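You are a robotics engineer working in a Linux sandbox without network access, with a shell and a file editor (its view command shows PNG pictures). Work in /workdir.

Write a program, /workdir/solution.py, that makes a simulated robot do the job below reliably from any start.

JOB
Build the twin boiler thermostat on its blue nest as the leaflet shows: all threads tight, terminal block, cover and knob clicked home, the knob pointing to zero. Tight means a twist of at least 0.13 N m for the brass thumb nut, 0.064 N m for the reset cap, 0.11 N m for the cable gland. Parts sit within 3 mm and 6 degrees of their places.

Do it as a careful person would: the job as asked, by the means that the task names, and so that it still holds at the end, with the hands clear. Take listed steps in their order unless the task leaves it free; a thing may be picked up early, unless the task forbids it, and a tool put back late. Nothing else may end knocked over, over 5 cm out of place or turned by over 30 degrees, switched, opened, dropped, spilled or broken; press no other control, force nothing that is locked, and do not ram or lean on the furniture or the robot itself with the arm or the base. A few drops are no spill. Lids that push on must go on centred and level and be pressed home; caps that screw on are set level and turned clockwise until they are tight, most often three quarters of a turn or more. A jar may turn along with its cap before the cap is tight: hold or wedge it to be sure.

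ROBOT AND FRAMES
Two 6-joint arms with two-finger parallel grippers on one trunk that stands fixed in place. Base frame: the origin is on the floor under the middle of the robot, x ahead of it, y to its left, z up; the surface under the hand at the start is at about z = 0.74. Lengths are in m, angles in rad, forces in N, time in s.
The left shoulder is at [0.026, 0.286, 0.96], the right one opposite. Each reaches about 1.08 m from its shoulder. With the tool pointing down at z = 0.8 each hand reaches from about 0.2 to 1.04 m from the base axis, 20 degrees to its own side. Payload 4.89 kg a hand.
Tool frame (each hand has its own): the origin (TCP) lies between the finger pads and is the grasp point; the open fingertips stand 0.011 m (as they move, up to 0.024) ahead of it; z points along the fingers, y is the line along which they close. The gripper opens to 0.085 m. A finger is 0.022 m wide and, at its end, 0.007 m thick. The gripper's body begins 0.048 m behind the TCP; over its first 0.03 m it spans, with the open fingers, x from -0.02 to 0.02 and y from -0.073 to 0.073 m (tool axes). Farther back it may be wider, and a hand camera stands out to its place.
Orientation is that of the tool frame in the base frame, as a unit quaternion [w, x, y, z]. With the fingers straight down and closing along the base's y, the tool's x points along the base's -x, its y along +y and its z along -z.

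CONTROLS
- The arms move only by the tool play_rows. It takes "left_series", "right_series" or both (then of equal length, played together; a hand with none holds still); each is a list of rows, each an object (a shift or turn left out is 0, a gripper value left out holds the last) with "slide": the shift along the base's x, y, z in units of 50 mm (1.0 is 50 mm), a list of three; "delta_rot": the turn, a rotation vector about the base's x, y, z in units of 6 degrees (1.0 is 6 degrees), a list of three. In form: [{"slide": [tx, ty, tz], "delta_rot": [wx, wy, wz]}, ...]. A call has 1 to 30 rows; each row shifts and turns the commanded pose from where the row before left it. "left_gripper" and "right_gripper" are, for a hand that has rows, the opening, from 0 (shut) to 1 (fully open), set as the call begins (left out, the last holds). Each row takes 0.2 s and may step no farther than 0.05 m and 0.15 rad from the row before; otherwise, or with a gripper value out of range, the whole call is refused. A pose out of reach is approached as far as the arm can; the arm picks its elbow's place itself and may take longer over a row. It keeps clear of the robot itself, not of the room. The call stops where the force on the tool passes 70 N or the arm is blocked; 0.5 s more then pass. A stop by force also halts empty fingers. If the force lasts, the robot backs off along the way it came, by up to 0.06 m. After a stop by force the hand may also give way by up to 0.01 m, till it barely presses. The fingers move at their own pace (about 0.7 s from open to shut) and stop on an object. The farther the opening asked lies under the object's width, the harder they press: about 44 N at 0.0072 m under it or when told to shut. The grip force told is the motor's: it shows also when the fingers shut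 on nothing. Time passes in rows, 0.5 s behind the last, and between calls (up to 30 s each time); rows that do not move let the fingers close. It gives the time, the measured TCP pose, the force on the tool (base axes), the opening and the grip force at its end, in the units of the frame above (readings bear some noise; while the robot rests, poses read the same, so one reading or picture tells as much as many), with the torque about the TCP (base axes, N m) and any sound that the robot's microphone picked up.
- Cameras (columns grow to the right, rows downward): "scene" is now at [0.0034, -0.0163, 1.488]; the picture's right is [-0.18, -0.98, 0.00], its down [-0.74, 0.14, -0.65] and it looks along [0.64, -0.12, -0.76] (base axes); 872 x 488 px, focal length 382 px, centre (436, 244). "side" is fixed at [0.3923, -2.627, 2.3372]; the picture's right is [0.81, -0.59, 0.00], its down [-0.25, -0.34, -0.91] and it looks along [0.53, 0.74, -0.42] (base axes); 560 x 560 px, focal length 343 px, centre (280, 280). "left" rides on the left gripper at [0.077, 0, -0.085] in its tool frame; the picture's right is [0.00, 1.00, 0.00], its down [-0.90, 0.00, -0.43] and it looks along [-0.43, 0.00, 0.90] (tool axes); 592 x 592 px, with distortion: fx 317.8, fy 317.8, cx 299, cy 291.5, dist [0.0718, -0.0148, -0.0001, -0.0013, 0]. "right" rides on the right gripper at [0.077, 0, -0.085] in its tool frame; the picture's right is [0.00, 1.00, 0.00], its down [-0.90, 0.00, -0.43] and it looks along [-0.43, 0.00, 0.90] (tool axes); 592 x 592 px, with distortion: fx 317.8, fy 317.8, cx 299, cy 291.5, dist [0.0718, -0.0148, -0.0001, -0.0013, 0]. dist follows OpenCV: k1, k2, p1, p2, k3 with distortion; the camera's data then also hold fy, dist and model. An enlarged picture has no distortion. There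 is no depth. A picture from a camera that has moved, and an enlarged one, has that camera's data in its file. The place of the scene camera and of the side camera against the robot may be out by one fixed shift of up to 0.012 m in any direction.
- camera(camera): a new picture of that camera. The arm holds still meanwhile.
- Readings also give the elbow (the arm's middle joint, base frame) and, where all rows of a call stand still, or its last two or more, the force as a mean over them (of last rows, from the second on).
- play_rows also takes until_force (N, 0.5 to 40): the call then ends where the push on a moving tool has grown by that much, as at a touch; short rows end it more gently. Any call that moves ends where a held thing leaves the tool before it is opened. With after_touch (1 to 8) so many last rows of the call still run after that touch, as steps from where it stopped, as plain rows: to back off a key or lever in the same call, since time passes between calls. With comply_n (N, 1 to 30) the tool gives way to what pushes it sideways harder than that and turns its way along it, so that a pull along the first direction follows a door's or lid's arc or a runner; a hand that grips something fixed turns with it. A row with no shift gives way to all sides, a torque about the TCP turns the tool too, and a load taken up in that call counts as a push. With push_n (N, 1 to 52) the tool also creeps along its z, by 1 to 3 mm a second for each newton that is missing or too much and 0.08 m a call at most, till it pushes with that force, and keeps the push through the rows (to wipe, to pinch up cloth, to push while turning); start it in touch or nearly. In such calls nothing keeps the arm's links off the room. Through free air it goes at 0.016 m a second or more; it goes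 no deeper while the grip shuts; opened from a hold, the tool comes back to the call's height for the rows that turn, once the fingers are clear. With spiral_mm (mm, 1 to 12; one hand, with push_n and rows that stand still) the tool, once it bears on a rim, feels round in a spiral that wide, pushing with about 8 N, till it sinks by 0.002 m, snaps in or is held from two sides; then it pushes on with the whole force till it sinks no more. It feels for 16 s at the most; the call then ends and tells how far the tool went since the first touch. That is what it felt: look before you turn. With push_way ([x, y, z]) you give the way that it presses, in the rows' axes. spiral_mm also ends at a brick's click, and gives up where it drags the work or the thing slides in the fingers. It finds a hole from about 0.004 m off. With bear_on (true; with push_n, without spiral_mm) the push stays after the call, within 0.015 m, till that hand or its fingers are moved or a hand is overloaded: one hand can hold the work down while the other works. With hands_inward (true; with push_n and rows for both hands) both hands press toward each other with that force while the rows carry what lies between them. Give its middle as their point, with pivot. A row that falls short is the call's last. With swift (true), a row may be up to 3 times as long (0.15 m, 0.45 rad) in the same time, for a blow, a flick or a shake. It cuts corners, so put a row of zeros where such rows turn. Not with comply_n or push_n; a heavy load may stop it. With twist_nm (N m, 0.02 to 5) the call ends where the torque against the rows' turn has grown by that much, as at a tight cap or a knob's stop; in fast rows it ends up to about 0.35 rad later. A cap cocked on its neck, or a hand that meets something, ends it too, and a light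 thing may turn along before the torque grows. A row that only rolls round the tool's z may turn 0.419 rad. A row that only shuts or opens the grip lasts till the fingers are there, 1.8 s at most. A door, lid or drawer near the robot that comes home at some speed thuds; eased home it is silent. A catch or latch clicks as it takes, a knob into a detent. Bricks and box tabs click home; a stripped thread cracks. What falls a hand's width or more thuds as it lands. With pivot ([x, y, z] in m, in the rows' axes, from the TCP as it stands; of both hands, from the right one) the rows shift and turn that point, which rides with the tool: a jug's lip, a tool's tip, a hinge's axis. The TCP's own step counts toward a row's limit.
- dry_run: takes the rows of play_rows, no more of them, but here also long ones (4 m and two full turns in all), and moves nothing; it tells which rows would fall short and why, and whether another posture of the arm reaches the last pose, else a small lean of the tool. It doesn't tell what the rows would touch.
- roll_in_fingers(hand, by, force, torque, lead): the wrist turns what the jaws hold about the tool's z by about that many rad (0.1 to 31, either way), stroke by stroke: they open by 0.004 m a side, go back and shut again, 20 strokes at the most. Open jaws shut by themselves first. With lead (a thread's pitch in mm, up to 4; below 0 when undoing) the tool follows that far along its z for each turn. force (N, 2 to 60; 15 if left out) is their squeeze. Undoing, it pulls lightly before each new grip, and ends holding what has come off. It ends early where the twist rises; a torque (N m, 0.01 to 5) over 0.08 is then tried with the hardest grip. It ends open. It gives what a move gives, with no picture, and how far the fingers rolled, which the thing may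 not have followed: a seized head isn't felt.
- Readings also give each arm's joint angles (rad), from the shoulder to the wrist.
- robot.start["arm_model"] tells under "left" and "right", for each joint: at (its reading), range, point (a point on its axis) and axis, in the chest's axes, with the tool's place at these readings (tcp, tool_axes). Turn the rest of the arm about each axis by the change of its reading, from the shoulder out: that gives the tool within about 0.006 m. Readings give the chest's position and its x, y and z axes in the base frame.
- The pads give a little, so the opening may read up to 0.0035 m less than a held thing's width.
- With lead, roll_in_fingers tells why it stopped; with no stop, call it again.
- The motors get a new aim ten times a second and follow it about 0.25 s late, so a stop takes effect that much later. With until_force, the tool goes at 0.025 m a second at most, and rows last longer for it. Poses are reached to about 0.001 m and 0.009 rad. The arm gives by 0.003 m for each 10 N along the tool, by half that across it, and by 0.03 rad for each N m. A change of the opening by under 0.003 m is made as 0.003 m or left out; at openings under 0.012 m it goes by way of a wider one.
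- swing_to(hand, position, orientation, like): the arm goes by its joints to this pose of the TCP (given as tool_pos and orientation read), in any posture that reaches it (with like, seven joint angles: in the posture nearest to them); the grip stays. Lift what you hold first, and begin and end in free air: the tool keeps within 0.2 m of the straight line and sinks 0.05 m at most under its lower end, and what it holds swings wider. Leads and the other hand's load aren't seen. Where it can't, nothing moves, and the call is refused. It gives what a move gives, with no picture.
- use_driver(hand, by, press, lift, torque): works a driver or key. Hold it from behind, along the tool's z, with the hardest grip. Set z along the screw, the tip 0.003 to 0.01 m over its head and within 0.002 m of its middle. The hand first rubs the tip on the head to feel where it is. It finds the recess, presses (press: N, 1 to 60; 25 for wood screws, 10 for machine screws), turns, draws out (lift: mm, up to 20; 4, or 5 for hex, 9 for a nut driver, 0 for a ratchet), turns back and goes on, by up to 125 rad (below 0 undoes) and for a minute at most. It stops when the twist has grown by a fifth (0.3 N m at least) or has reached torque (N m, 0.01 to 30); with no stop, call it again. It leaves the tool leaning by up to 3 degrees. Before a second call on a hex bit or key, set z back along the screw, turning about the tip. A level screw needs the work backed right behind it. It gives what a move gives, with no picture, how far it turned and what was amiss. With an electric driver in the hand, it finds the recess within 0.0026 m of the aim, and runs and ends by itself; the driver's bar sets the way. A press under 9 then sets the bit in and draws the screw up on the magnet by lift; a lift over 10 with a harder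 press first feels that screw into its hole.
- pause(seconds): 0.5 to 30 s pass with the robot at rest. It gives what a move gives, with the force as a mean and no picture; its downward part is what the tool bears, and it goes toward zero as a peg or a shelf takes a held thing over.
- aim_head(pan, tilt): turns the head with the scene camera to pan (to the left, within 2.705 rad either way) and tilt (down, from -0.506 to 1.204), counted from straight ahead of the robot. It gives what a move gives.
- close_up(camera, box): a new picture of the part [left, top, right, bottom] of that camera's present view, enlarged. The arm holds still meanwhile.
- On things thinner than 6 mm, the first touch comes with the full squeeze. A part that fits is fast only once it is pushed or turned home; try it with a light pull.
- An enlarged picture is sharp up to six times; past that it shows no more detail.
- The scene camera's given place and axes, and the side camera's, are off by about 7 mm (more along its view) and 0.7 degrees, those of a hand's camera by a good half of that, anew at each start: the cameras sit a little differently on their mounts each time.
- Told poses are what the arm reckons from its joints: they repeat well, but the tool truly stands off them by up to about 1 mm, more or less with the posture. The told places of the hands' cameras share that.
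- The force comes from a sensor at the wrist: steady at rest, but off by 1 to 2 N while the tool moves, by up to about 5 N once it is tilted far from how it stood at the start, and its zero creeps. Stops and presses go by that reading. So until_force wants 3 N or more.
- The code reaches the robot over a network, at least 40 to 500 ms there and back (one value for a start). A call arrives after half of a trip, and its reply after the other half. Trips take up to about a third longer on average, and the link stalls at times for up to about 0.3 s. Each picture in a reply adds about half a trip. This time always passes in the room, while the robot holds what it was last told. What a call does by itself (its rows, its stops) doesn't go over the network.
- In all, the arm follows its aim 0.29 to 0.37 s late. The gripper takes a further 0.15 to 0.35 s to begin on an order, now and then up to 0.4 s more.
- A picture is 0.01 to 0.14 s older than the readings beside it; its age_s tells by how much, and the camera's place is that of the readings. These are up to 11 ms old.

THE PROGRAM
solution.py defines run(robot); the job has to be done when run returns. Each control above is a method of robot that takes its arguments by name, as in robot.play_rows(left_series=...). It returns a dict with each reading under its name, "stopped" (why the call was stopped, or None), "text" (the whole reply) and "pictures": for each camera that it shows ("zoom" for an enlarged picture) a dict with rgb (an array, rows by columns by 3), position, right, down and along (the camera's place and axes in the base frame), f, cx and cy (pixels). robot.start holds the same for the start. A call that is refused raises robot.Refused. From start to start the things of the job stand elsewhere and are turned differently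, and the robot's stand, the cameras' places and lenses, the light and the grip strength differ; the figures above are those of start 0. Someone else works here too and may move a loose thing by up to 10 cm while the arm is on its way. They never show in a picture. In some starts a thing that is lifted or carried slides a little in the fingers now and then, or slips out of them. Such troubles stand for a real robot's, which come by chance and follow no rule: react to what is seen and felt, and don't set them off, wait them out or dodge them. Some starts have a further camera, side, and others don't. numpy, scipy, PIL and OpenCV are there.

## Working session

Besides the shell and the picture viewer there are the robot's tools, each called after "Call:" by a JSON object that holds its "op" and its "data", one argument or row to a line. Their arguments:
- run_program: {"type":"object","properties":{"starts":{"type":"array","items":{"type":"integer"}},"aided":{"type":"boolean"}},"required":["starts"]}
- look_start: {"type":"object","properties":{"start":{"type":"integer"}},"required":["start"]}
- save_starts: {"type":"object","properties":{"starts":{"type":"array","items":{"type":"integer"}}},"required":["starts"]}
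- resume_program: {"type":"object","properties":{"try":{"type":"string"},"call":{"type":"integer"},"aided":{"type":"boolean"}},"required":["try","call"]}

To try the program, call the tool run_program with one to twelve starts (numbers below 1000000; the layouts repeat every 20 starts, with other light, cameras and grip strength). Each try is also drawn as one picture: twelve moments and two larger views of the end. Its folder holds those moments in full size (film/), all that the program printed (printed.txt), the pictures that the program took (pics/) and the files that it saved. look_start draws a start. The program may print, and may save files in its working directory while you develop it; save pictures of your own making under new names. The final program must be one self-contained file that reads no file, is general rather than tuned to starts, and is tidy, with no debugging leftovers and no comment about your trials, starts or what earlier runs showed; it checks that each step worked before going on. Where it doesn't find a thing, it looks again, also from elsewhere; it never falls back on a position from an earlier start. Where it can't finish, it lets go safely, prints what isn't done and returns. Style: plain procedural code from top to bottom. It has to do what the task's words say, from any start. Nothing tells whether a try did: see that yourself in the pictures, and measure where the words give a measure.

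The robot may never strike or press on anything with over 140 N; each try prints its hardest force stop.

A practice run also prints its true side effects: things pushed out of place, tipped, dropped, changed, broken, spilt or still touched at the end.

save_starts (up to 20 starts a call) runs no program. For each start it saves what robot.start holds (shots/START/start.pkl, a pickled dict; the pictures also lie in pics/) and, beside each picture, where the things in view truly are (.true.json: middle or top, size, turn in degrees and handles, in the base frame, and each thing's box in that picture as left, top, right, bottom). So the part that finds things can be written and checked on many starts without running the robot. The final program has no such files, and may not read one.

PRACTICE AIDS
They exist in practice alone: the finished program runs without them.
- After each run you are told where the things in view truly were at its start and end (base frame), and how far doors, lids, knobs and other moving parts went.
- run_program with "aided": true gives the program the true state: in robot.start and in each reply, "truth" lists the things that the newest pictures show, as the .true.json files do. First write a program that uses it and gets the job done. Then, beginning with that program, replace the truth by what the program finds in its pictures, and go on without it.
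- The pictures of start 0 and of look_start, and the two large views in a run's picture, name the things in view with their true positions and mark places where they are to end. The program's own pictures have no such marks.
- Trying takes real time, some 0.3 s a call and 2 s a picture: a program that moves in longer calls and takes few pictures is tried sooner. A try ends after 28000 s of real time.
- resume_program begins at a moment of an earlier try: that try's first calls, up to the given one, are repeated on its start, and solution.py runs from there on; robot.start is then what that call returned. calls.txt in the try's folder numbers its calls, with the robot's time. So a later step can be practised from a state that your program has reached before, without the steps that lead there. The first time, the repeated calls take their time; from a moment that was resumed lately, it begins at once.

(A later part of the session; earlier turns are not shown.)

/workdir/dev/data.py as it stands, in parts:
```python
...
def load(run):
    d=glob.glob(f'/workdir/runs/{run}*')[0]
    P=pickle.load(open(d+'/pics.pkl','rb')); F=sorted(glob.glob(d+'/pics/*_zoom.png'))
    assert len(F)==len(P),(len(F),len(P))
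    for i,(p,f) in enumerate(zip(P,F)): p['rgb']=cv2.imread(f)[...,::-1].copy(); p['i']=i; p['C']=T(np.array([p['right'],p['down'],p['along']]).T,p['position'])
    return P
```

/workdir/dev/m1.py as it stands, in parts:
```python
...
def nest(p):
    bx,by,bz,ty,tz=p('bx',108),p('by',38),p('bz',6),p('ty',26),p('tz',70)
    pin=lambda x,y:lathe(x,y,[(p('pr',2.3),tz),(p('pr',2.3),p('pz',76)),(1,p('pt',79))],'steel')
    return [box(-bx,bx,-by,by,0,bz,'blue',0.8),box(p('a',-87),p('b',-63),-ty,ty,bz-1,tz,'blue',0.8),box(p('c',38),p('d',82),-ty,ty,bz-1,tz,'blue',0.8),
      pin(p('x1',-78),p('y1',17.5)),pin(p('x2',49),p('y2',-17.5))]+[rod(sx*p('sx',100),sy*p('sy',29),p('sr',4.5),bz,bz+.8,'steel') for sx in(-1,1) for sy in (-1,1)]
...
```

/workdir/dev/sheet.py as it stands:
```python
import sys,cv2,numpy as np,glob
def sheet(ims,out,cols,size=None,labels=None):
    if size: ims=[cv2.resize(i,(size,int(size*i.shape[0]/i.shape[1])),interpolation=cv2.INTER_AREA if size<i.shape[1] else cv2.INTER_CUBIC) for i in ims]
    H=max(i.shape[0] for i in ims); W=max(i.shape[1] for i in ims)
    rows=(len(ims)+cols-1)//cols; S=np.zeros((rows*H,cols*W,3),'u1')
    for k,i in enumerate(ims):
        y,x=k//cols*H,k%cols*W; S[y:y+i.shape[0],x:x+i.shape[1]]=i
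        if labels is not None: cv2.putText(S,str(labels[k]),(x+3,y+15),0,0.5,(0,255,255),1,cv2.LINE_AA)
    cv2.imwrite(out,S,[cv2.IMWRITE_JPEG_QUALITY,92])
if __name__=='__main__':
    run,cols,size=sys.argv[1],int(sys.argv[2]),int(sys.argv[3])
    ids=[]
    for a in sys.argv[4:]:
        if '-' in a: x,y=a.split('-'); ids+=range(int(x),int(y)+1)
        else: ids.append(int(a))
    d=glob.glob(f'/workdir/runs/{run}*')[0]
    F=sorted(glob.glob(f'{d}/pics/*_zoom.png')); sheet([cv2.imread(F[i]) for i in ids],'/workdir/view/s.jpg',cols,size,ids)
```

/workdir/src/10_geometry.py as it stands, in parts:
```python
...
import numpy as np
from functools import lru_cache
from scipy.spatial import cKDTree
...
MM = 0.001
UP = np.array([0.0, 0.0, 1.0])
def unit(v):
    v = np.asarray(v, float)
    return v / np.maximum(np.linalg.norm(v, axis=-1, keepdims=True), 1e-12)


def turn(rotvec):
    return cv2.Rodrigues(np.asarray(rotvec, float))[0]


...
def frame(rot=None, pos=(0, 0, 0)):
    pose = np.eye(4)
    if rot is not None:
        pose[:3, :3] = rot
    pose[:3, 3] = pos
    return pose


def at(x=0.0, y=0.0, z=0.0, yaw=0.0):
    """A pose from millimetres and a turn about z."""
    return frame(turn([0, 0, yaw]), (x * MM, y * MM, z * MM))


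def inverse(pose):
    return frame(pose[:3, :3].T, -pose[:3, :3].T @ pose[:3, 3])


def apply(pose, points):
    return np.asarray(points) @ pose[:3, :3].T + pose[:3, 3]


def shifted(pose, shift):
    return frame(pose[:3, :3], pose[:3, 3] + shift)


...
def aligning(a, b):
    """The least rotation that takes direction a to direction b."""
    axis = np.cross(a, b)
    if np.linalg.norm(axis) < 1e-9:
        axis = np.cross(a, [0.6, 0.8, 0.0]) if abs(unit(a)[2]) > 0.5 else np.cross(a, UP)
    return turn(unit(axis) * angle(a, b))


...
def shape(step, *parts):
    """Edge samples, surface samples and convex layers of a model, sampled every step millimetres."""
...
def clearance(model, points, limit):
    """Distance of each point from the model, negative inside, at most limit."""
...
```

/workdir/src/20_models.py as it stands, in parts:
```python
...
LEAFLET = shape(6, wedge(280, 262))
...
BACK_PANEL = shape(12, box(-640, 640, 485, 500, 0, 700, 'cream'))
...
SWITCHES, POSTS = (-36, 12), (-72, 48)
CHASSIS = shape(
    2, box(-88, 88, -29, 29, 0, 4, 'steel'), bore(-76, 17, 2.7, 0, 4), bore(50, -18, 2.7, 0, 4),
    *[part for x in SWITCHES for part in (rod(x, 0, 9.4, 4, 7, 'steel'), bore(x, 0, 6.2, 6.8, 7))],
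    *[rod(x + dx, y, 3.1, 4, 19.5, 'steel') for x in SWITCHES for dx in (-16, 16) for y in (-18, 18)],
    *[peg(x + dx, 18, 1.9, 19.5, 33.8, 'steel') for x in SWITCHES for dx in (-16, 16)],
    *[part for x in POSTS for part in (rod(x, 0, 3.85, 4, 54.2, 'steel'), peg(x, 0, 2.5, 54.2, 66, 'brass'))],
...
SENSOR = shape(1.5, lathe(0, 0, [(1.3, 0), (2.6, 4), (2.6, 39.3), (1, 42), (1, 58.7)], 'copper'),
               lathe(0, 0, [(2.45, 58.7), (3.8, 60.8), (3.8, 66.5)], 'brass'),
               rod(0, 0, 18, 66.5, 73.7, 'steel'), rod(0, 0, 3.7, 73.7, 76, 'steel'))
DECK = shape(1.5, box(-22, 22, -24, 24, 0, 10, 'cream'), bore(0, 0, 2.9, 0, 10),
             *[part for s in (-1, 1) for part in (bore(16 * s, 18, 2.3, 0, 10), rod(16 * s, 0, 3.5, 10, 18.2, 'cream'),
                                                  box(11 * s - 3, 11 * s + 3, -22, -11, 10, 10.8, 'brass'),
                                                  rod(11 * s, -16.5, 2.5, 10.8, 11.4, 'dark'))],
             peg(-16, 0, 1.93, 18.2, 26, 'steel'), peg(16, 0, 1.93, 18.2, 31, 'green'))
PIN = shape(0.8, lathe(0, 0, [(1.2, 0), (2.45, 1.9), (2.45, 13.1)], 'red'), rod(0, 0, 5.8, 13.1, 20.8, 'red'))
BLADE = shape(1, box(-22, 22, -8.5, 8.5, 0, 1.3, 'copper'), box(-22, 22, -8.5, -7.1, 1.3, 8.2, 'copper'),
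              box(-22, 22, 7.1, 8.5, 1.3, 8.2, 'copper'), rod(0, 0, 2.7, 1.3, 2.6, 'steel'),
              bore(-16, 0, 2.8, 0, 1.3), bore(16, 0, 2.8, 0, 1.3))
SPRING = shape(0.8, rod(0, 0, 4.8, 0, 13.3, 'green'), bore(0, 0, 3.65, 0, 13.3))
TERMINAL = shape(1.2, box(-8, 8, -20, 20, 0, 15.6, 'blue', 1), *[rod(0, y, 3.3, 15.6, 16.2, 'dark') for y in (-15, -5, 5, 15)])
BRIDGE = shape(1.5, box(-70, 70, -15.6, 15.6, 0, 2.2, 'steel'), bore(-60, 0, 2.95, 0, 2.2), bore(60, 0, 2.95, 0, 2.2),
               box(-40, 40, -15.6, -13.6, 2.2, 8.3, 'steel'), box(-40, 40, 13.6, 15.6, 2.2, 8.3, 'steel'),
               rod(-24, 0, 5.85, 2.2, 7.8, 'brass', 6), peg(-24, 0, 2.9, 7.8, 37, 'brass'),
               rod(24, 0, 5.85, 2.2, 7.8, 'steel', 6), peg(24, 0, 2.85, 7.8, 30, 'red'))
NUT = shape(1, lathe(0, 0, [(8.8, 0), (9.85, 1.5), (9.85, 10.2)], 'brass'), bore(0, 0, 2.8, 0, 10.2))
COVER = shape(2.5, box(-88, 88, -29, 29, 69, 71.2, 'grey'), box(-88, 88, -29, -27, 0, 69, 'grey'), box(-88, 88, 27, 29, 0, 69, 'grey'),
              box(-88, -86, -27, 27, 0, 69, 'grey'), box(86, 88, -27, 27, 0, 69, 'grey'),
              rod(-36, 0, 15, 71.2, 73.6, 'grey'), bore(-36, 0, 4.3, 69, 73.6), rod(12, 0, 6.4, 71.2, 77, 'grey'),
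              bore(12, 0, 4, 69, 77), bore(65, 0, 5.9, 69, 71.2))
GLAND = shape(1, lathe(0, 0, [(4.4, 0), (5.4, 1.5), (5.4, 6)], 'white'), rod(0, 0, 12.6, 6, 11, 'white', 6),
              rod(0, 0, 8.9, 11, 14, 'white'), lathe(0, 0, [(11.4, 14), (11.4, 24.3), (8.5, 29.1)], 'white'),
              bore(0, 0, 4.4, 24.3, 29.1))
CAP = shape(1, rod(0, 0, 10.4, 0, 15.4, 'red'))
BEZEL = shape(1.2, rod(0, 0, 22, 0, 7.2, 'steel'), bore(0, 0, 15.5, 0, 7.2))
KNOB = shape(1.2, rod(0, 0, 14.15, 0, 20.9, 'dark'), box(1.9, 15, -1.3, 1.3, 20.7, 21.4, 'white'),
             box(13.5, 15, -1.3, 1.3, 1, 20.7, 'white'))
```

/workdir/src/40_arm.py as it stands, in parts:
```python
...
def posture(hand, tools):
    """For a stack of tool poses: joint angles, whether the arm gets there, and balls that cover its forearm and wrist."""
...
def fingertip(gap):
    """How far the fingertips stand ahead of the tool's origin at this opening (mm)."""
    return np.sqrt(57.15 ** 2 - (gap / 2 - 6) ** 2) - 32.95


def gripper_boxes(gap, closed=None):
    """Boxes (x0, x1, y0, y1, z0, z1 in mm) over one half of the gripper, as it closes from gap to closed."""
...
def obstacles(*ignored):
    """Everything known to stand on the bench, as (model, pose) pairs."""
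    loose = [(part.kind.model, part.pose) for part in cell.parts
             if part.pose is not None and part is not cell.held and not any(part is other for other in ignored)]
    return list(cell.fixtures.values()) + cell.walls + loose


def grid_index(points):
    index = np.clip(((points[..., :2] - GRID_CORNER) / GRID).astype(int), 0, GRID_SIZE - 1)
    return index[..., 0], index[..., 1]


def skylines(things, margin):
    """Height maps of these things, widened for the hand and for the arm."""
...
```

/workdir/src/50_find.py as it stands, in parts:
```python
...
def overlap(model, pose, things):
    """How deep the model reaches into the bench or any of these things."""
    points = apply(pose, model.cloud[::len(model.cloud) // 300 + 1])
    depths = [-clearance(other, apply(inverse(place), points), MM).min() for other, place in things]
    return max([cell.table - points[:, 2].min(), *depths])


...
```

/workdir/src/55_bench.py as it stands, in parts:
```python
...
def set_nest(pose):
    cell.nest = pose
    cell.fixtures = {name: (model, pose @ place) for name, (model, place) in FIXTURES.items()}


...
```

View /workdir/view/s.jpg

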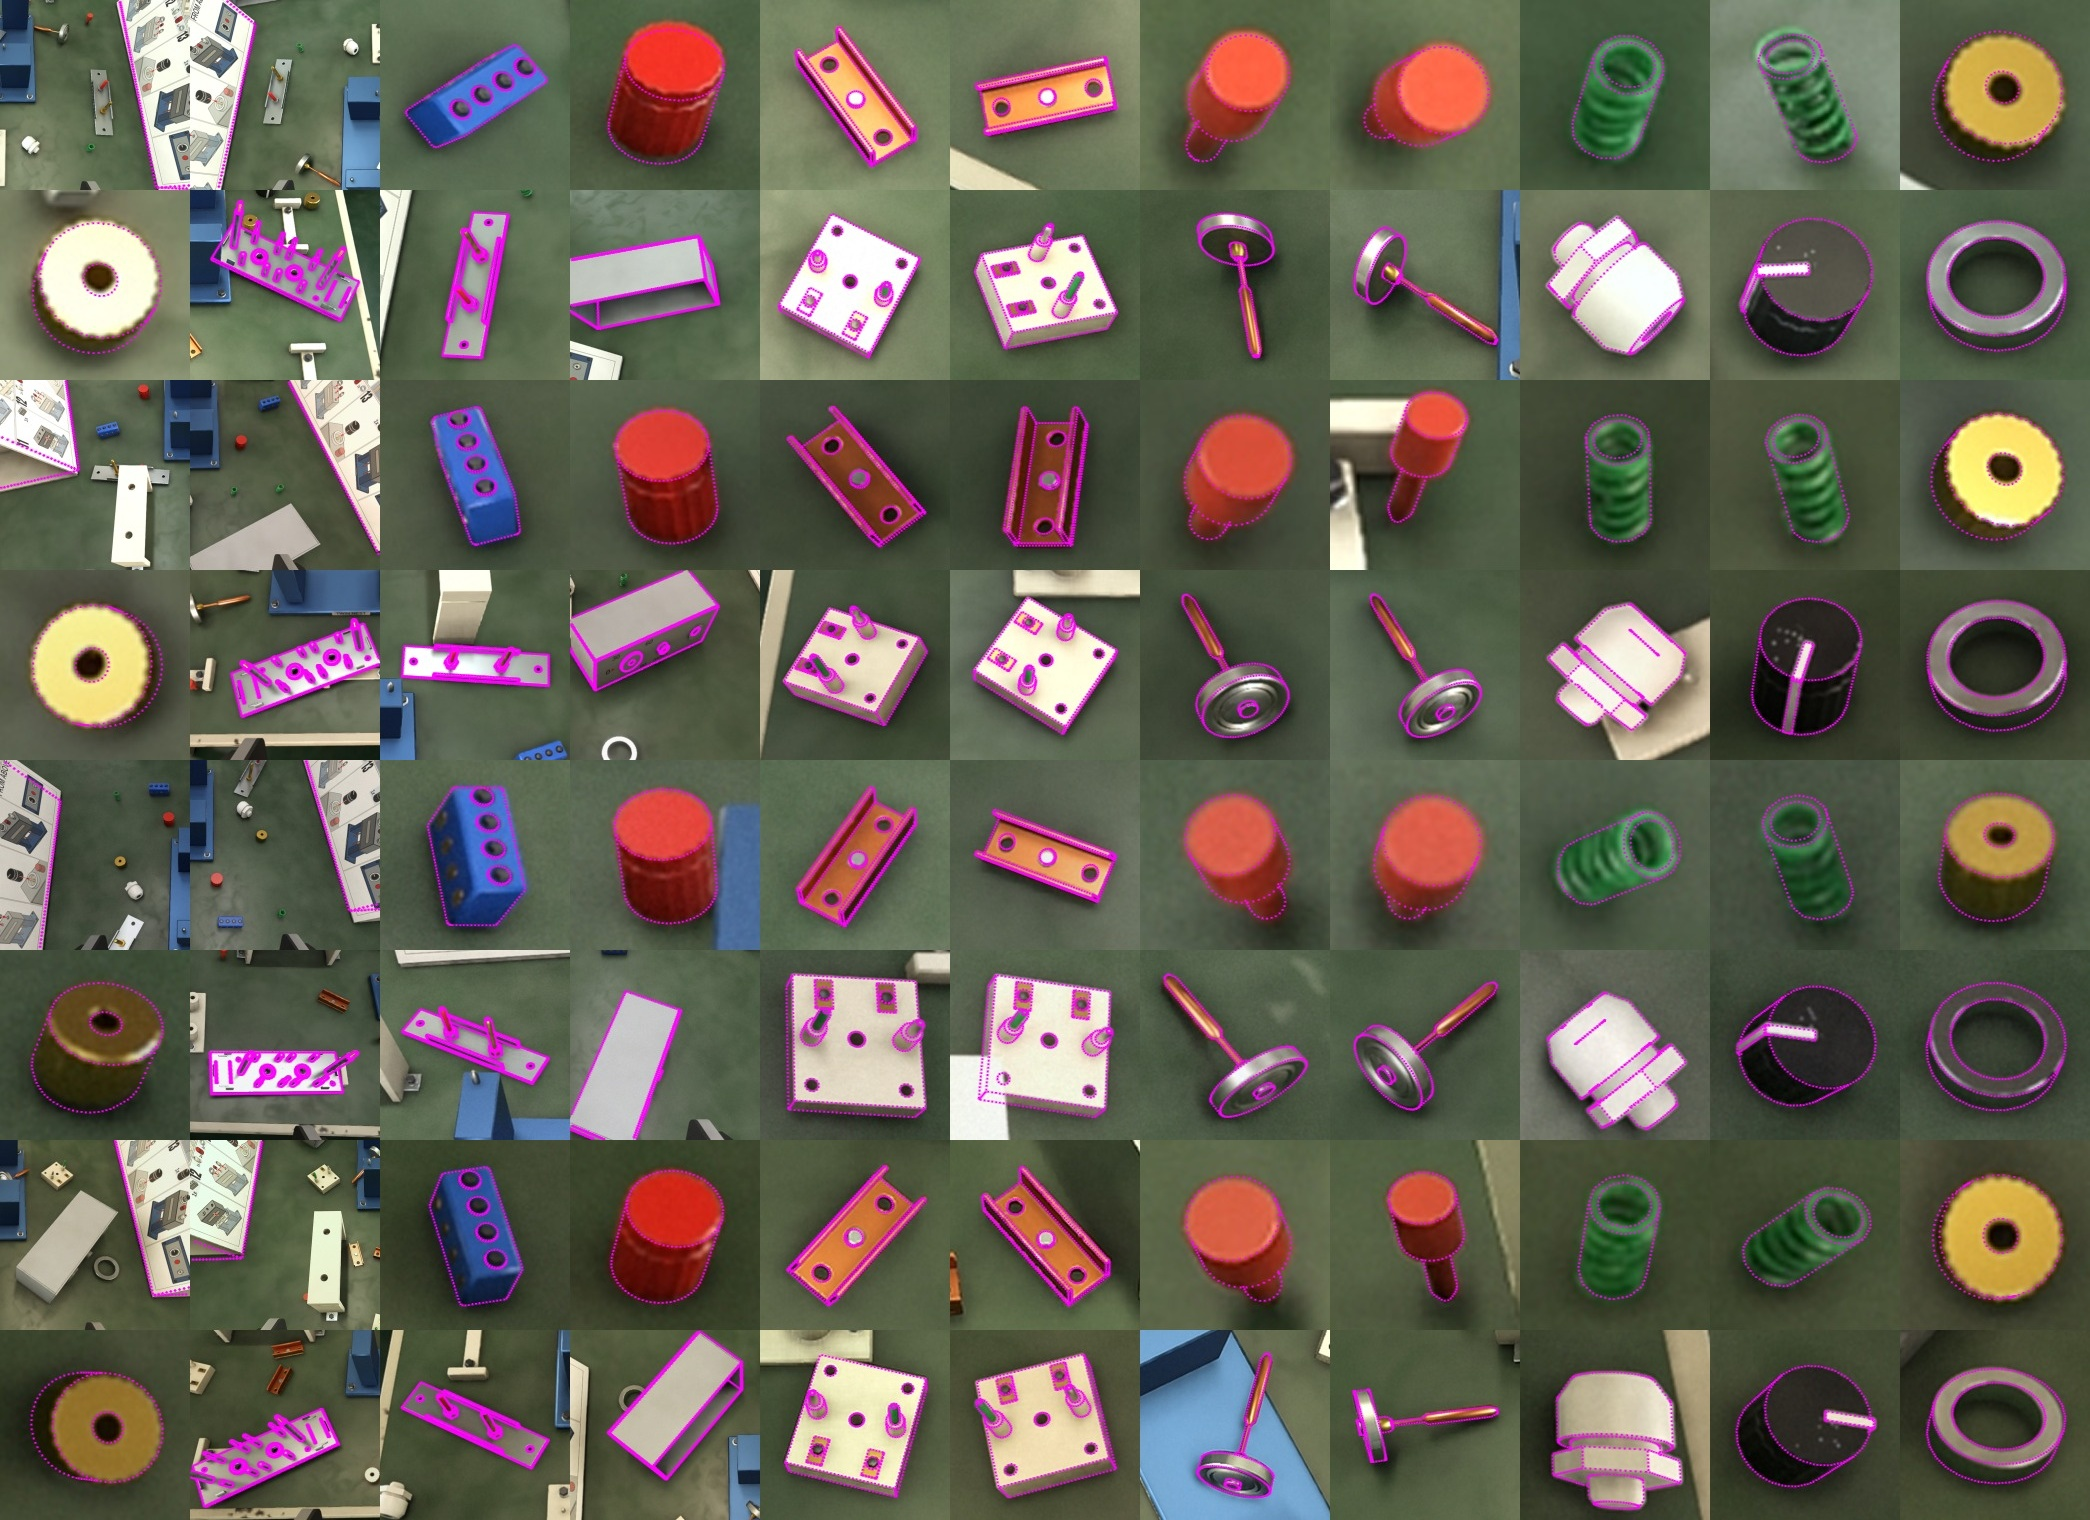

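```bash
cd /workdir; export OMP_NUM_THREADS=1 OPENBLAS_NUM_THREADS=1
cat > src/25_kinds.py <<'E'


# ---------------------------------------------------------------- what is known about each kind of part


def tilted(degrees):
    """The direction, in a round part's frame, that points up when it leans by so much."""
    return np.sin(np.radians(degrees)), 0, np.cos(np.radians(degrees))


def pinch(width, x0, x1, z0, z1, aims=(0,), place=np.eye(4)):
    """Two faces that the pads can press on, across the y of place; aims are places along its x."""
    x, z = np.meshgrid(np.linspace(x0, x1, int((x1 - x0) / 2) + 1), np.linspace(z0, z1, int(z1 - z0) + 2))
    return SimpleNamespace(width=width, patch=np.column_stack([x.ravel(), 0 * x.ravel(), z.ravel()]), aims=aims, place=place)


def kind_of(name, model, turns, mark, pinches, rests=((0, 0, 1),), lean=0.0, flips=(), stands=((0, 0, 1),), holders=()):
    """turns: in how many ways it is the same about its z. mark: colour, size and places of what gives it away in a picture.
    rests, lean: how it is likely to lie. flips: turns that look much alike. stands, holders: where it can be put down."""
    colour, size, *points = mark
    return SimpleNamespace(name=name, model=model, round=turns == ROUND, mark=(colour, size * MM, np.array(points) * MM),
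                           turns=np.array([at(yaw=2 * np.pi * i / turns) for i in range(turns)]), pinches=pinches, grasps=None,
                           rests=unit(rests), lean=lean, flips=np.radians([(0, 0, 0), *flips]), stands=stands, holders=holders)


DEBUG = False
ROUND, END_FOR_END = 24, [(0, 0, 180)]
ACROSS, UPRIGHT_OR_SIDE = at(yaw=np.pi / 2), [(0, 0, 1), (1, 0, 0)]
OVER_THE_RIM = [frame(turn([side * np.pi / 2, 0, 0]), (0, 0, 35.6 * MM)) for side in (-1, 1)]
KINDS = {kind.name: kind for kind in (
    kind_of('terminal', TERMINAL, 2, ('blue', 14, (0, 0, 8)), [pinch(40, -7, 7, 1, 14.6), pinch(16, -19, 19, 1, 14.6, place=ACROSS)],
            stands=UPRIGHT_OR_SIDE),
    kind_of('cap', CAP, ROUND, ('red', 16, (0, 0, 8)), [pinch(20.8, 0, 0, 0, 15)], stands=UPRIGHT_OR_SIDE),
    kind_of('blade', BLADE, 2, ('copper', 14, (0, 0, 3)), [pinch(17, -22, 22, 0, 8.2, (0, -12, 12)), pinch(44, -8, 8, 0, 8.2, place=ACROSS)],
            stands=[(0, 0, 1), (0, 1, 0)]),
    kind_of('pin', PIN, ROUND, ('red', 9, (0, 0, 16)), [pinch(11.6, 0, 0, 13.1, 20.8)], stands=[tilted(76)],
            holders=[('pin cups', at(0, y, 11.9)) for y in (-25, 25)]),
    kind_of('spring', SPRING, ROUND, ('green', 8, (0, 0, 7)), [pinch(9.6, 0, 0, 0, 13.3)],
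            holders=[('spring pegs', at(x, 0, 2.8)) for x in (-25, 25)]),
    kind_of('nut', NUT, ROUND, ('brass', 14, (0, 0, 5)), [pinch(19.7, 0, 0, 1.5, 10.2)], stands=UPRIGHT_OR_SIDE),
    kind_of('chassis', CHASSIS, 1, ('brass', 5, (48, 0, 60)), [pinch(42.2, -20, -4, 4, 19.5, [-12])], lean=0.3, flips=END_FOR_END),
    kind_of('bridge', BRIDGE, 1, ('red', 6, (24, 0, 19)), [pinch(31.2, -40, 40, 0, 8.3, (0, -15, 15, -30, 30))], lean=0.6,
            flips=END_FOR_END),
    kind_of('cover', COVER, 1, ('grey', 45, (-40, 0, 36), (0, 0, 36), (40, 0, 36)),
            [pinch(58, -88, 88, 0, 71, (0, -30, 30, -55, 55)), *[pinch(71.2, -88, 88, 16, 29, (0, -30, 30), place) for place in OVER_THE_RIM]],
            rests=[(0, 1, 0), (0, -1, 0), (0, 0, 1)], flips=[(0, 0, 180), (180, 0, 0), (0, 180, 0)],
            stands=[(0, 0, 1), (1, 0, 0), (-1, 0, 0), (0, 1, 0), (0, -1, 0)]),
    kind_of('deck', DECK, 1, ('cream', 25, (0, 0, 7)), [pinch(48, -22, 22, 0, 10, (0, -10, 10)), pinch(44, -24, 24, 0, 10, (0, -10, 10), ACROSS)],
            lean=0.4, flips=END_FOR_END),
    kind_of('sensor', SENSOR, ROUND, ('copper', 5, (0, 0, 10), (0, 0, 21), (0, 0, 32)), [pinch(36, 0, 0, 66.5, 73.7)],
            rests=[tilted(77)], lean=1.5, stands=[tilted(76.5)], holders=[('rack', at(x, 0, 5.5)) for x in (-35, 35)]),
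    kind_of('gland', GLAND, ROUND, ('white', 18, (0, 0, 17)), [pinch(22.8, 0, 0, 14, 24.3)], rests=[tilted(91)], lean=0.7,
            flips=[(0, 0, 20), (0, 0, 40)], stands=[tilted(91)], holders=[('gland ring', at(0, 0, 4.7))]),
    kind_of('knob', KNOB, 1, ('dark', 22, (0, 0, 10)), [pinch(28.3, 0, 0, 0, 20.5, place=at(yaw=yaw)) for yaw in (0, -0.6, 0.6)],
            stands=[(0, 0, 1), (1, 0, 0), (-1, 0, 0)]),
    kind_of('bezel', BEZEL, ROUND, (None, 10, (0, 0, 4)), [pinch(44, 0, 0, 0, 7.2)]))}

# The leaflet's steps: the kind of part and its seat in the frame of the chassis, which lies on the nest's towers.
ON_NEST = at(0, 0, 72)
STEPS = [('chassis', at()),
         *[('sensor', at(x, 0, -59.5)) for x in SWITCHES],
         *[('deck', at(x, 0, 19.5)) for x in SWITCHES],
         *[('pin', at(x, 0, 16.5)) for x in SWITCHES],
         *[('blade', at(x, 0, 37.7)) for x in SWITCHES],
         *[('spring', at(x + 16, 0, 39)) for x in SWITCHES],
         ('terminal', at(71.5, 0, 4)),
         ('bridge', at(-12, 0, 54.2)),
         *[('nut', at(x, 0, 56.4)) for x in POSTS],
         ('cover', at(0, 0, 4)),
         ('gland', at(65, 0, 69.2)),
         ('cap', at(12, 0, 75.2)),
         ('bezel', at(-36, 0, 75.2)),
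         ('knob', at(-36, 0, 77.6, np.pi))]
COUNTS = {'deck': 2, 'sensor': 2, 'blade': 2, 'pin': 2, 'spring': 2, 'nut': 2}
E
cat > src/60_plan.py <<'E'


# ---------------------------------------------------------------- choosing grasps and places to put things down

FIELD_LOW, FIELD_STEP, FIELD_SIZE = np.array([-76.0, 0.0, -170.0]), np.array([1.0, 0.5, 1.0]), np.array([194, 184, 208])
ROOMY = 10.0


def padded_boxes(gap, closed):
    """The gripper's boxes, with a safety margin around all but the fingers."""
    boxes = gripper_boxes(gap, closed)
    boxes[2:] += [-2, 2, -2, 2, -2, 2]
    return boxes


@lru_cache(maxsize=4)
def gripper_field(gap, closed):
    """Distances, in tenths of a millimetre, from all that the gripper sweeps as it comes in along its z and closes."""
    grid = [low + step * np.arange(size) for low, step, size in zip(FIELD_LOW, FIELD_STEP, FIELD_SIZE)]
    field = np.full(FIELD_SIZE, 10 * ROOMY, np.int8)
    for x0, x1, y0, y1, _, z1 in padded_boxes(gap, closed):
        x, y, z = (np.clip(10 * np.maximum(low - values, values - high), -50, 10 * ROOMY).astype(np.int8)
                   for values, low, high in zip(grid, (x0, y0, -1000), (x1, y1, z1)))
        np.minimum(field, np.maximum(np.maximum(x[:, None, None], y[:, None]), z), out=field)
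    return field


def room_for_gripper(tools, gap, closed, points):
    """For each tool pose, how far (mm) the gripper stays from these points on its way in."""
    field, room = gripper_field(gap, closed), np.full(len(tools), ROOMY)
    if not len(points):
        return room
    scale, points = (1 / (MM * FIELD_STEP)), np.column_stack([points, np.ones(len(points))]).T.astype(np.float32)
    for first in range(0, len(tools), 100):
        local = (np.linalg.inv(tools[first:first + 100])[:, :3] * scale[:, None]).astype(np.float32) @ points
        np.abs(local[:, 1], out=local[:, 1])
        x, y, z = (np.clip(local[:, i] + np.float32(0.5 - FIELD_LOW[i] / FIELD_STEP[i]), 0, FIELD_SIZE[i] - 1).astype(np.int32)
                   for i in range(3))
        room[first:first + 100] = field.take((x * FIELD_SIZE[1] + y) * FIELD_SIZE[2] + z).min(axis=1) / 10
    return room


def room_over_table(tools, gap, closed):
    """For each tool pose, how far (mm) the gripper stays above the bench."""
    boxes, up = padded_boxes(gap, closed), tools[:, 2, None, :3]
    lowest = np.minimum(up[..., 0] * boxes[:, 0], up[..., 0] * boxes[:, 1]) - np.abs(up[..., 1]) * boxes[:, 3] + up[..., 2] * boxes[:, 5]
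    return (tools[:, 2, 3] - cell.table) / MM + lowest.min(axis=1)


def points_near(things, place, reach):
    """Surface points of these things within reach of a place, thinned out with the distance."""
    points = np.concatenate([np.zeros((0, 3))] + [apply(pose, model.cloud) for model, pose in things])
    distance = np.linalg.norm(points - place, axis=1)
    points, size = points[distance < reach], np.where(distance < 0.06, 1.5 * MM, 5 * MM)[distance < reach]
    points, size = points[np.argsort(-points[:, 2])], size[np.argsort(-points[:, 2])]
    cells = (points / size[:, None] + 2000).astype(np.int64) @ [1, 2 ** 14, 2 ** 28]
    return points[np.unique(cells, return_index=True)[1]]


def pinch_grasps(kind, spot):
    """Tool poses that take a part by one of its pinches, in the part's frame: (pose, cost, whether from straight above)."""
    found = []
    for tilt, roll, aim in product(np.radians(np.arange(-180, 180, 15)), (0,) if kind.round else (0, np.pi), spot.aims):
        rot = turn([0, tilt, 0]) @ DOWN @ turn([0, 0, roll])
        middle = np.array([aim, 0, spot.patch[:, 2].mean()])
        local = (spot.patch - middle) @ rot
        square = abs(np.sin(2 * tilt)) < 0.01
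        for side in (0,) if square else (0, -6, 6):
            under = local[np.abs(local[:, 0] - side) < 10.1]
            for depth in (3.5, 4.5, 5.5, 6.5, 8, 10, 13, 17, 22, 28) if square else (4.5, 6.5, 9, 13, 18, 26):
                tip = under[:, 2].min() + depth
                pressed = under[under[:, 2] < tip - 0.4]
                if tip < under[:, 2].max() + 8:
                    pose = spot.place @ frame(rot, (middle + rot @ [side, 0, tip - fingertip(spot.width)]) * MM)
                    lever = np.linalg.norm(apply(spot.place, (middle + rot @ pressed.mean(axis=0)) * MM)[:2]) / MM
                    hold = 8 / min(depth, 20) + 5 / np.clip(np.linalg.norm(np.ptp(pressed, axis=0)), 1, 20)
                    found.append((pose, hold + lever / 25 + abs(side) / 15, pose[2, 2] < -0.999))
    return found


def grasps_of(kind):
    """All grasps of a kind of part in which the gripper touches it with the pads alone."""
    if kind.grasps is None:
        rows = []
        for spot in kind.pinches:
            grasps = pinch_grasps(kind, spot)
            room = room_for_gripper(np.array([g[0] for g in grasps]), spot.width + 6, spot.width + 3, kind.model.cloud)
            rows += [(*grasp, spot.width) for grasp, free in zip(grasps, room) if free >= 0.9]
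        kind.grasps = SimpleNamespace(**dict(zip(('poses', 'costs', 'from_above', 'widths'), map(np.array, zip(*rows)))))
    return kind.grasps


def levelled(kind, pose):
    """The same pose, with a round part rolled so that its y lies level, or along the nest's if it stands upright."""
    if not kind.round:
        return pose
    axis = pose[:3, 2]
    y = unit(np.cross(UP, axis)) if abs(axis[2]) < 0.99 else unit(np.cross(axis, cell.nest[:3, 0]))
    return frame(np.column_stack([np.cross(y, axis), y, axis]), pose[:3, 3])


def stop_at(pose, base=None, seat=False):
    """A place for a part; base lists the things that it is to go into or onto there."""
    return SimpleNamespace(pose=pose, base=base, seat=seat, tools=None, costs=None)


def rate_stop(kind, stop, things, maps):
    """Note at a stop, for each hand, grasp and turn of the part, the tool's pose and what it costs to be there."""
    grasps = grasps_of(kind)
    stop.tools = (levelled(kind, stop.pose) @ kind.turns)[None] @ grasps.poses[:, None]
    stop.costs = np.full((2, *stop.tools.shape[:2]), np.inf)
    points = points_near(things, apply(stop.pose, kind.model.middle), 0.19 + kind.model.radius)
    for width in np.unique(grasps.widths):
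        wanted = (grasps.widths == width) & (grasps.from_above | (not stop.seat))
        i, j = np.nonzero(wanted[:, None] & (stop.tools[..., 2, 2] < -0.45))
        room = room_over_table(stop.tools[i, j], width + 6, width + 3)
        i, j, room = i[room > 1], j[room > 1], room[room > 1]
        tools, costs = stop.tools[i, j], []
        for hand in SIDE:
            joints, able, balls = posture(hand, tools)
            able &= posture(hand, tools + frame(np.zeros((3, 3)), 0.1 * UP) - frame(np.zeros((3, 3))))[1]
            able &= np.all(balls[..., 2] > maps[1][grid_index(balls)] + ARM_RADIUS + 0.01, axis=1)
            strain = 0.06 * joints[:, 5] ** 2 + 0.3 / np.maximum(joints[:, 2], 0.1) + 2 * np.maximum(joints[:, 2] - 2.3, 0)
            costs.append(np.where(able, strain + 3 * (1 + tools[:, 2, 2]), np.inf))
        tried = np.isfinite(costs).any(axis=0)
        room[tried] = np.minimum(room[tried], room_for_gripper(tools[tried], width + 6, width + 3, points))
        stop.costs[:, i, j] = np.array(costs) + np.where(room >= 1, 1.5 / np.clip(room, 1, 7), np.inf)


def part_passes(model, pose, way, things, margin):
    """Whether a part can go from this pose along way, for 0.12 m, without coming nearer to these things than margin."""
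    points = points_near(things, apply(pose, model.middle) + 0.06 * way, model.radius + 0.07)
    moved = np.concatenate([points - way * k for k in np.arange(0.003, 0.12, 0.006)])
    return not len(points) or clearance(model, apply(inverse(pose), moved), margin + MM).min() > margin


def way_out(kind, stop, tool_pose, width, others, leaving):
    """A direction in which the gripper can take the part away from a stop (or, turned about, bring it there), or None."""
    back, points = -tool_pose[:3, 2], points_near(others, tool_pose[:3, 3], 0.25)
    flat = unit(back * [1, 1, 0])
    around = [thing for thing in others if not any(thing[1] is pose for _, pose in stop.base or [])]
    for way in [UP] + ([back, unit(flat + 0.3 * UP)] if leaving and back[2] < 0.98 else []):
        swept = np.array([shifted(tool_pose, way * k) for k in np.arange(0.004, 0.12, 0.006)])
        if room_for_gripper(swept, width + 6, width + 3, points).min() > 0.5 \
                and part_passes(kind.model, stop.pose, way, around, -1.2 * MM if leaving else 1.5 * MM):
            return way
    return None


def free_spots(things, count=7):
    """Places on the bench that lie far from everything, in the order of their room."""
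    x, y = np.meshgrid(np.arange(-0.46, 0.461, 0.01), np.arange(-0.13, 0.221, 0.01))
    places = apply(cell.nest, np.column_stack([x.ravel(), y.ravel(), 0 * x.ravel()]))
    heights = skylines(things, 0)[0]
    room = cv2.distanceTransform(np.uint8(heights < cell.table + MM), cv2.DIST_L2, 5)[grid_index(places)] * GRID
    room, spots = np.minimum(room, y.ravel() - BENCH_FRONT) - 0.05 * np.abs(x.ravel()), []
    for _ in range(count):
        spots.append(places[room.argmax()])
        room[np.linalg.norm(places - spots[-1], axis=1) < 0.13] = -1
    return spots


def resting_stops(kind, things, away_from=None):
    """The kind's empty holders, and poses on free spots of the bench."""
    stops = [stop_at(cell.fixtures[name][1] @ place, [cell.fixtures[name]]) for name, place in kind.holders]
    stops = [stop for stop in stops if overlap(kind.model, stop.pose, [t for t in things if t[1] is not stop.base[0][1]]) < 0.5 * MM]
    for spot, up in product(free_spots(things), kind.stands):
        for yaw in [0] if kind.round and up[2] == 1 else np.arange(0, 2 * np.pi, np.pi / 4):
            rot = cell.nest[:3, :3] @ turn(UP * yaw) @ aligning(unit(up), UP)
            pose = frame(rot, spot - (rot @ kind.model.middle) * [1, 1, 0] - (kind.model.corners @ rot[2]).min() * UP)
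            points = points_near(things, spot, kind.model.radius + 0.03)
            if not len(points) or clearance(kind.model, apply(inverse(pose), points), 0.012).min() > 0.01:
                stops.append(stop_at(pose))
    return [stop for stop in stops if away_from is None or np.linalg.norm((stop.pose[:3, 3] - away_from)[:2]) > 0.13]


def cheapest_chain(kind, stops, goals):
    """The cheapest chain of moves from the first stop to one of the goals: [(from, to, hand, grasp)], and its cost."""
    best = np.array([stop.costs.min(axis=2) for stop in stops], np.float32).reshape(len(stops), -1)
    costs = np.tile(grasps_of(kind).costs, 2).astype(np.float32) + 4
    totals, chains, open_ones = np.where(np.arange(len(stops)) == 0, 0, np.inf), {0: []}, np.ones(len(stops), bool)
    while np.isfinite(totals[open_ones]).any():
        here = np.where(open_ones, totals, np.inf).argmin()
        if any(stops[here] is goal for goal in goals):
            return chains[here], totals[here]
        open_ones[here] = False
        moves = best + (best[here] + costs)
        for there in np.flatnonzero(totals[here] + moves.min(axis=1) < totals):
            totals[there] = totals[here] + moves[there].min()
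            chains[there] = chains[here] + [(stops[here], stops[there], *divmod(moves[there].argmin(), len(costs) // 2))]
    return None, np.inf


def checked_move(kind, chain, things):
    """The first move of a chain if every move's ways in and out are free; what is not free is struck off."""
    moves, grasps = [], grasps_of(kind)
    for source, target, hand, grasp in chain:
        ends = []
        for stop in (source, target):
            pose = stop.tools[grasp, stop.costs[hand, grasp].argmin()]
            way = way_out(kind, stop, pose, grasps.widths[grasp], things, stop is chain[0][0])
            if way is None:
                alike = (stop.tools[..., :3, 2] @ pose[:3, 2] > 0.995) & (stop.tools[..., :3, 0] @ pose[:3, 0] > 0.96)
                stop.costs[:, alike] = np.inf
                return None
            ends.append((pose, way))
        moves.append(SimpleNamespace(hand=list(SIDE)[hand], width=grasps.widths[grasp], take=ends[0][0], way=ends[0][1],
                                     leave=ends[1][0], target=target, moves=len(chain)))
    return moves[0]


def plan_move(part, goals, things):
    """The next move that takes a part toward one of the goals, by way of other stops where need be; or None."""
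    kind, maps = part.kind, skylines(things, 0.005)
    stops = [stop_at(part.pose, part.base), *goals]
    for stop in stops:
        rate_stop(kind, stop, things, maps)
    if not np.isfinite(stops[0].costs).any():
        return None
    for direct in (True, False):
        if not direct:
            for stop in resting_stops(kind, things):
                rate_stop(kind, stop, things, maps)
                stops.append(stop)
        for _ in range(60):
            chain, cost = cheapest_chain(kind, stops, goals)
            if chain is None or direct and cost > 13:
                break
            move = checked_move(kind, chain, things)
            if move:
                move.cost = cost
                return move
    return None
E
sed -i 's/^from functools import lru_cache/from functools import lru_cache\nfrom itertools import product/' src/10_geometry.py
sed -i 's/^BENCH_LOW, BENCH_HIGH = .*/BENCH_FRONT = -0.21\nWHOLE_BENCH = np.array([-0.62, BENCH_FRONT]), np.array([0.62, 0.4])/' src/20_models.py
cat > dev/plan_test.py <<'E'
exec(open('/workdir/dev/env.py').read())
def world(L):
    cal=pickle.load(open(f'/workdir/keep/survey/cal{L}.pkl','rb')); N=cal['right'][1].copy(); N[:3,3]=(N[:3,3]+cal['left'][1][:3,3])/2; set_nest(N); cell.table=N[2,3]
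    lf,found=pickle.load(open(f'/workdir/keep/survey/found{L}.pkl','rb'))
    cell.walls=[(LEAFLET,lf),(BACK_PANEL,N)]; cell.parts=[SimpleNamespace(kind=KINDS[n],pose=p,base=None,seated=False) for n,p in found]
def tl(T): return f"{np.degrees(np.arccos(-T[2,2])):.0f}{'^' if T[2,0]>.1 else 'v' if T[2,0]<-.1 else ''}"
def go(part,goals,name):
    out=[]
    for k in range(5):
        t=time.time(); m=plan_move(part,goals(),obstacles(part))
        if m is None: out.append('NOPLAN'); return out
        g=inverse(part.pose)@m.take; tip=apply(g,[0,0,fingertip(m.width)*MM])*1000
        out.append(f"{m.hand[0]} w{m.width:.0f} z{tip[2]:.1f} {tl(m.take)}>{tl(m.leave)}"+('' if m.way[2]>.99 else f' way{m.way[2]:.1f}')+f" c{m.cost:.0f}"+(f" {time.time()-t:.0f}s" if time.time()-t>3 else ''))
        part.pose,part.base=m.target.pose,m.target.base
        if m.target.seat or name=='stage' and m.moves==1: return out
    return out+['LOOP']
if __name__=='__main__':
  for L in map(int,sys.argv[1:]):
    world(L); t0=time.time(); log=[]
    for part in [p for p in cell.parts if p.kind.name=='sensor']:
        log.append('stage: '+' | '.join(go(part,lambda:[s for s in resting_stops(part.kind,obstacles(part)) if s.base],'stage')))
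    for name,seat in STEPS:
        part=[p for p in cell.parts if p.kind.name==name and not p.seated][0]
        base=[cell.fixtures['nest']]+[(p.kind.model,p.pose) for p in cell.parts if p.seated]; S=cell.nest@ON_NEST@seat
        log.append(name+': '+' | '.join(go(part,lambda:[stop_at(S,base,True)],name))); part.pose=S; part.seated=True
    print(L,round(time.time()-t0),'s\n   '+'\n   '.join(log if os.environ.get('V') else [l for l in log if '|' in l or 'NOPLAN' in l or 'way' in l or 'stage' in l]),flush=True)
E
V=1 python3 dev/plan_test.py 0
```

```text
0 135 s
   stage: r w36 z68.0 3>2 c17 8s | l w36 z71.9 47v>30^ c11
   stage: l w36 z68.0 3>1 c18 8s | l w36 z70.7 61^>15v c11
   chassis: l w42 z6.5 9>0 c6
   sensor: l w36 z68.2 0>0 c8
   sensor: l w36 z68.2 0>0 c9
   deck: l w48 z3.5 0>0 c7
   deck: r w48 z3.5 1>0 c7
   pin: l w12 z16.3 0>0 c9
   pin: l w12 z16.3 0>0 c9
   blade: l w17 z2.7 2>0 c7
   blade: r w44 z11.5 61^>60^ way0.5 c20 7s | r w17 z2.7 0>0 c7
   spring: r w10 z8.8 0>0 c9
   spring: r w10 z8.8 0>0 c9
   terminal: r w40 z4.6 1>0 c6
   bridge: r w31 z-1.7 5>0 c6
   nut: l w20 z3.7 2>0 c8
   nut: r w20 z3.7 10v>0 c7
   cover: r w71 z35.6 45v>45^ c22 49s | r w58 z64.5 45v>45^ c13 42s | r w58 z43.0 0>0 c6
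   gland: r w23 z20.5 12v>14^ c22 | r w23 z11.1 46v>45^ c15 | r w23 z11.3 0>0 c6
   cap: r w21 z5.0 1>0 c6
   bezel: r w44 z2.7 1>0 c9
   knob: r w28 z10.5 1>0 c6
```

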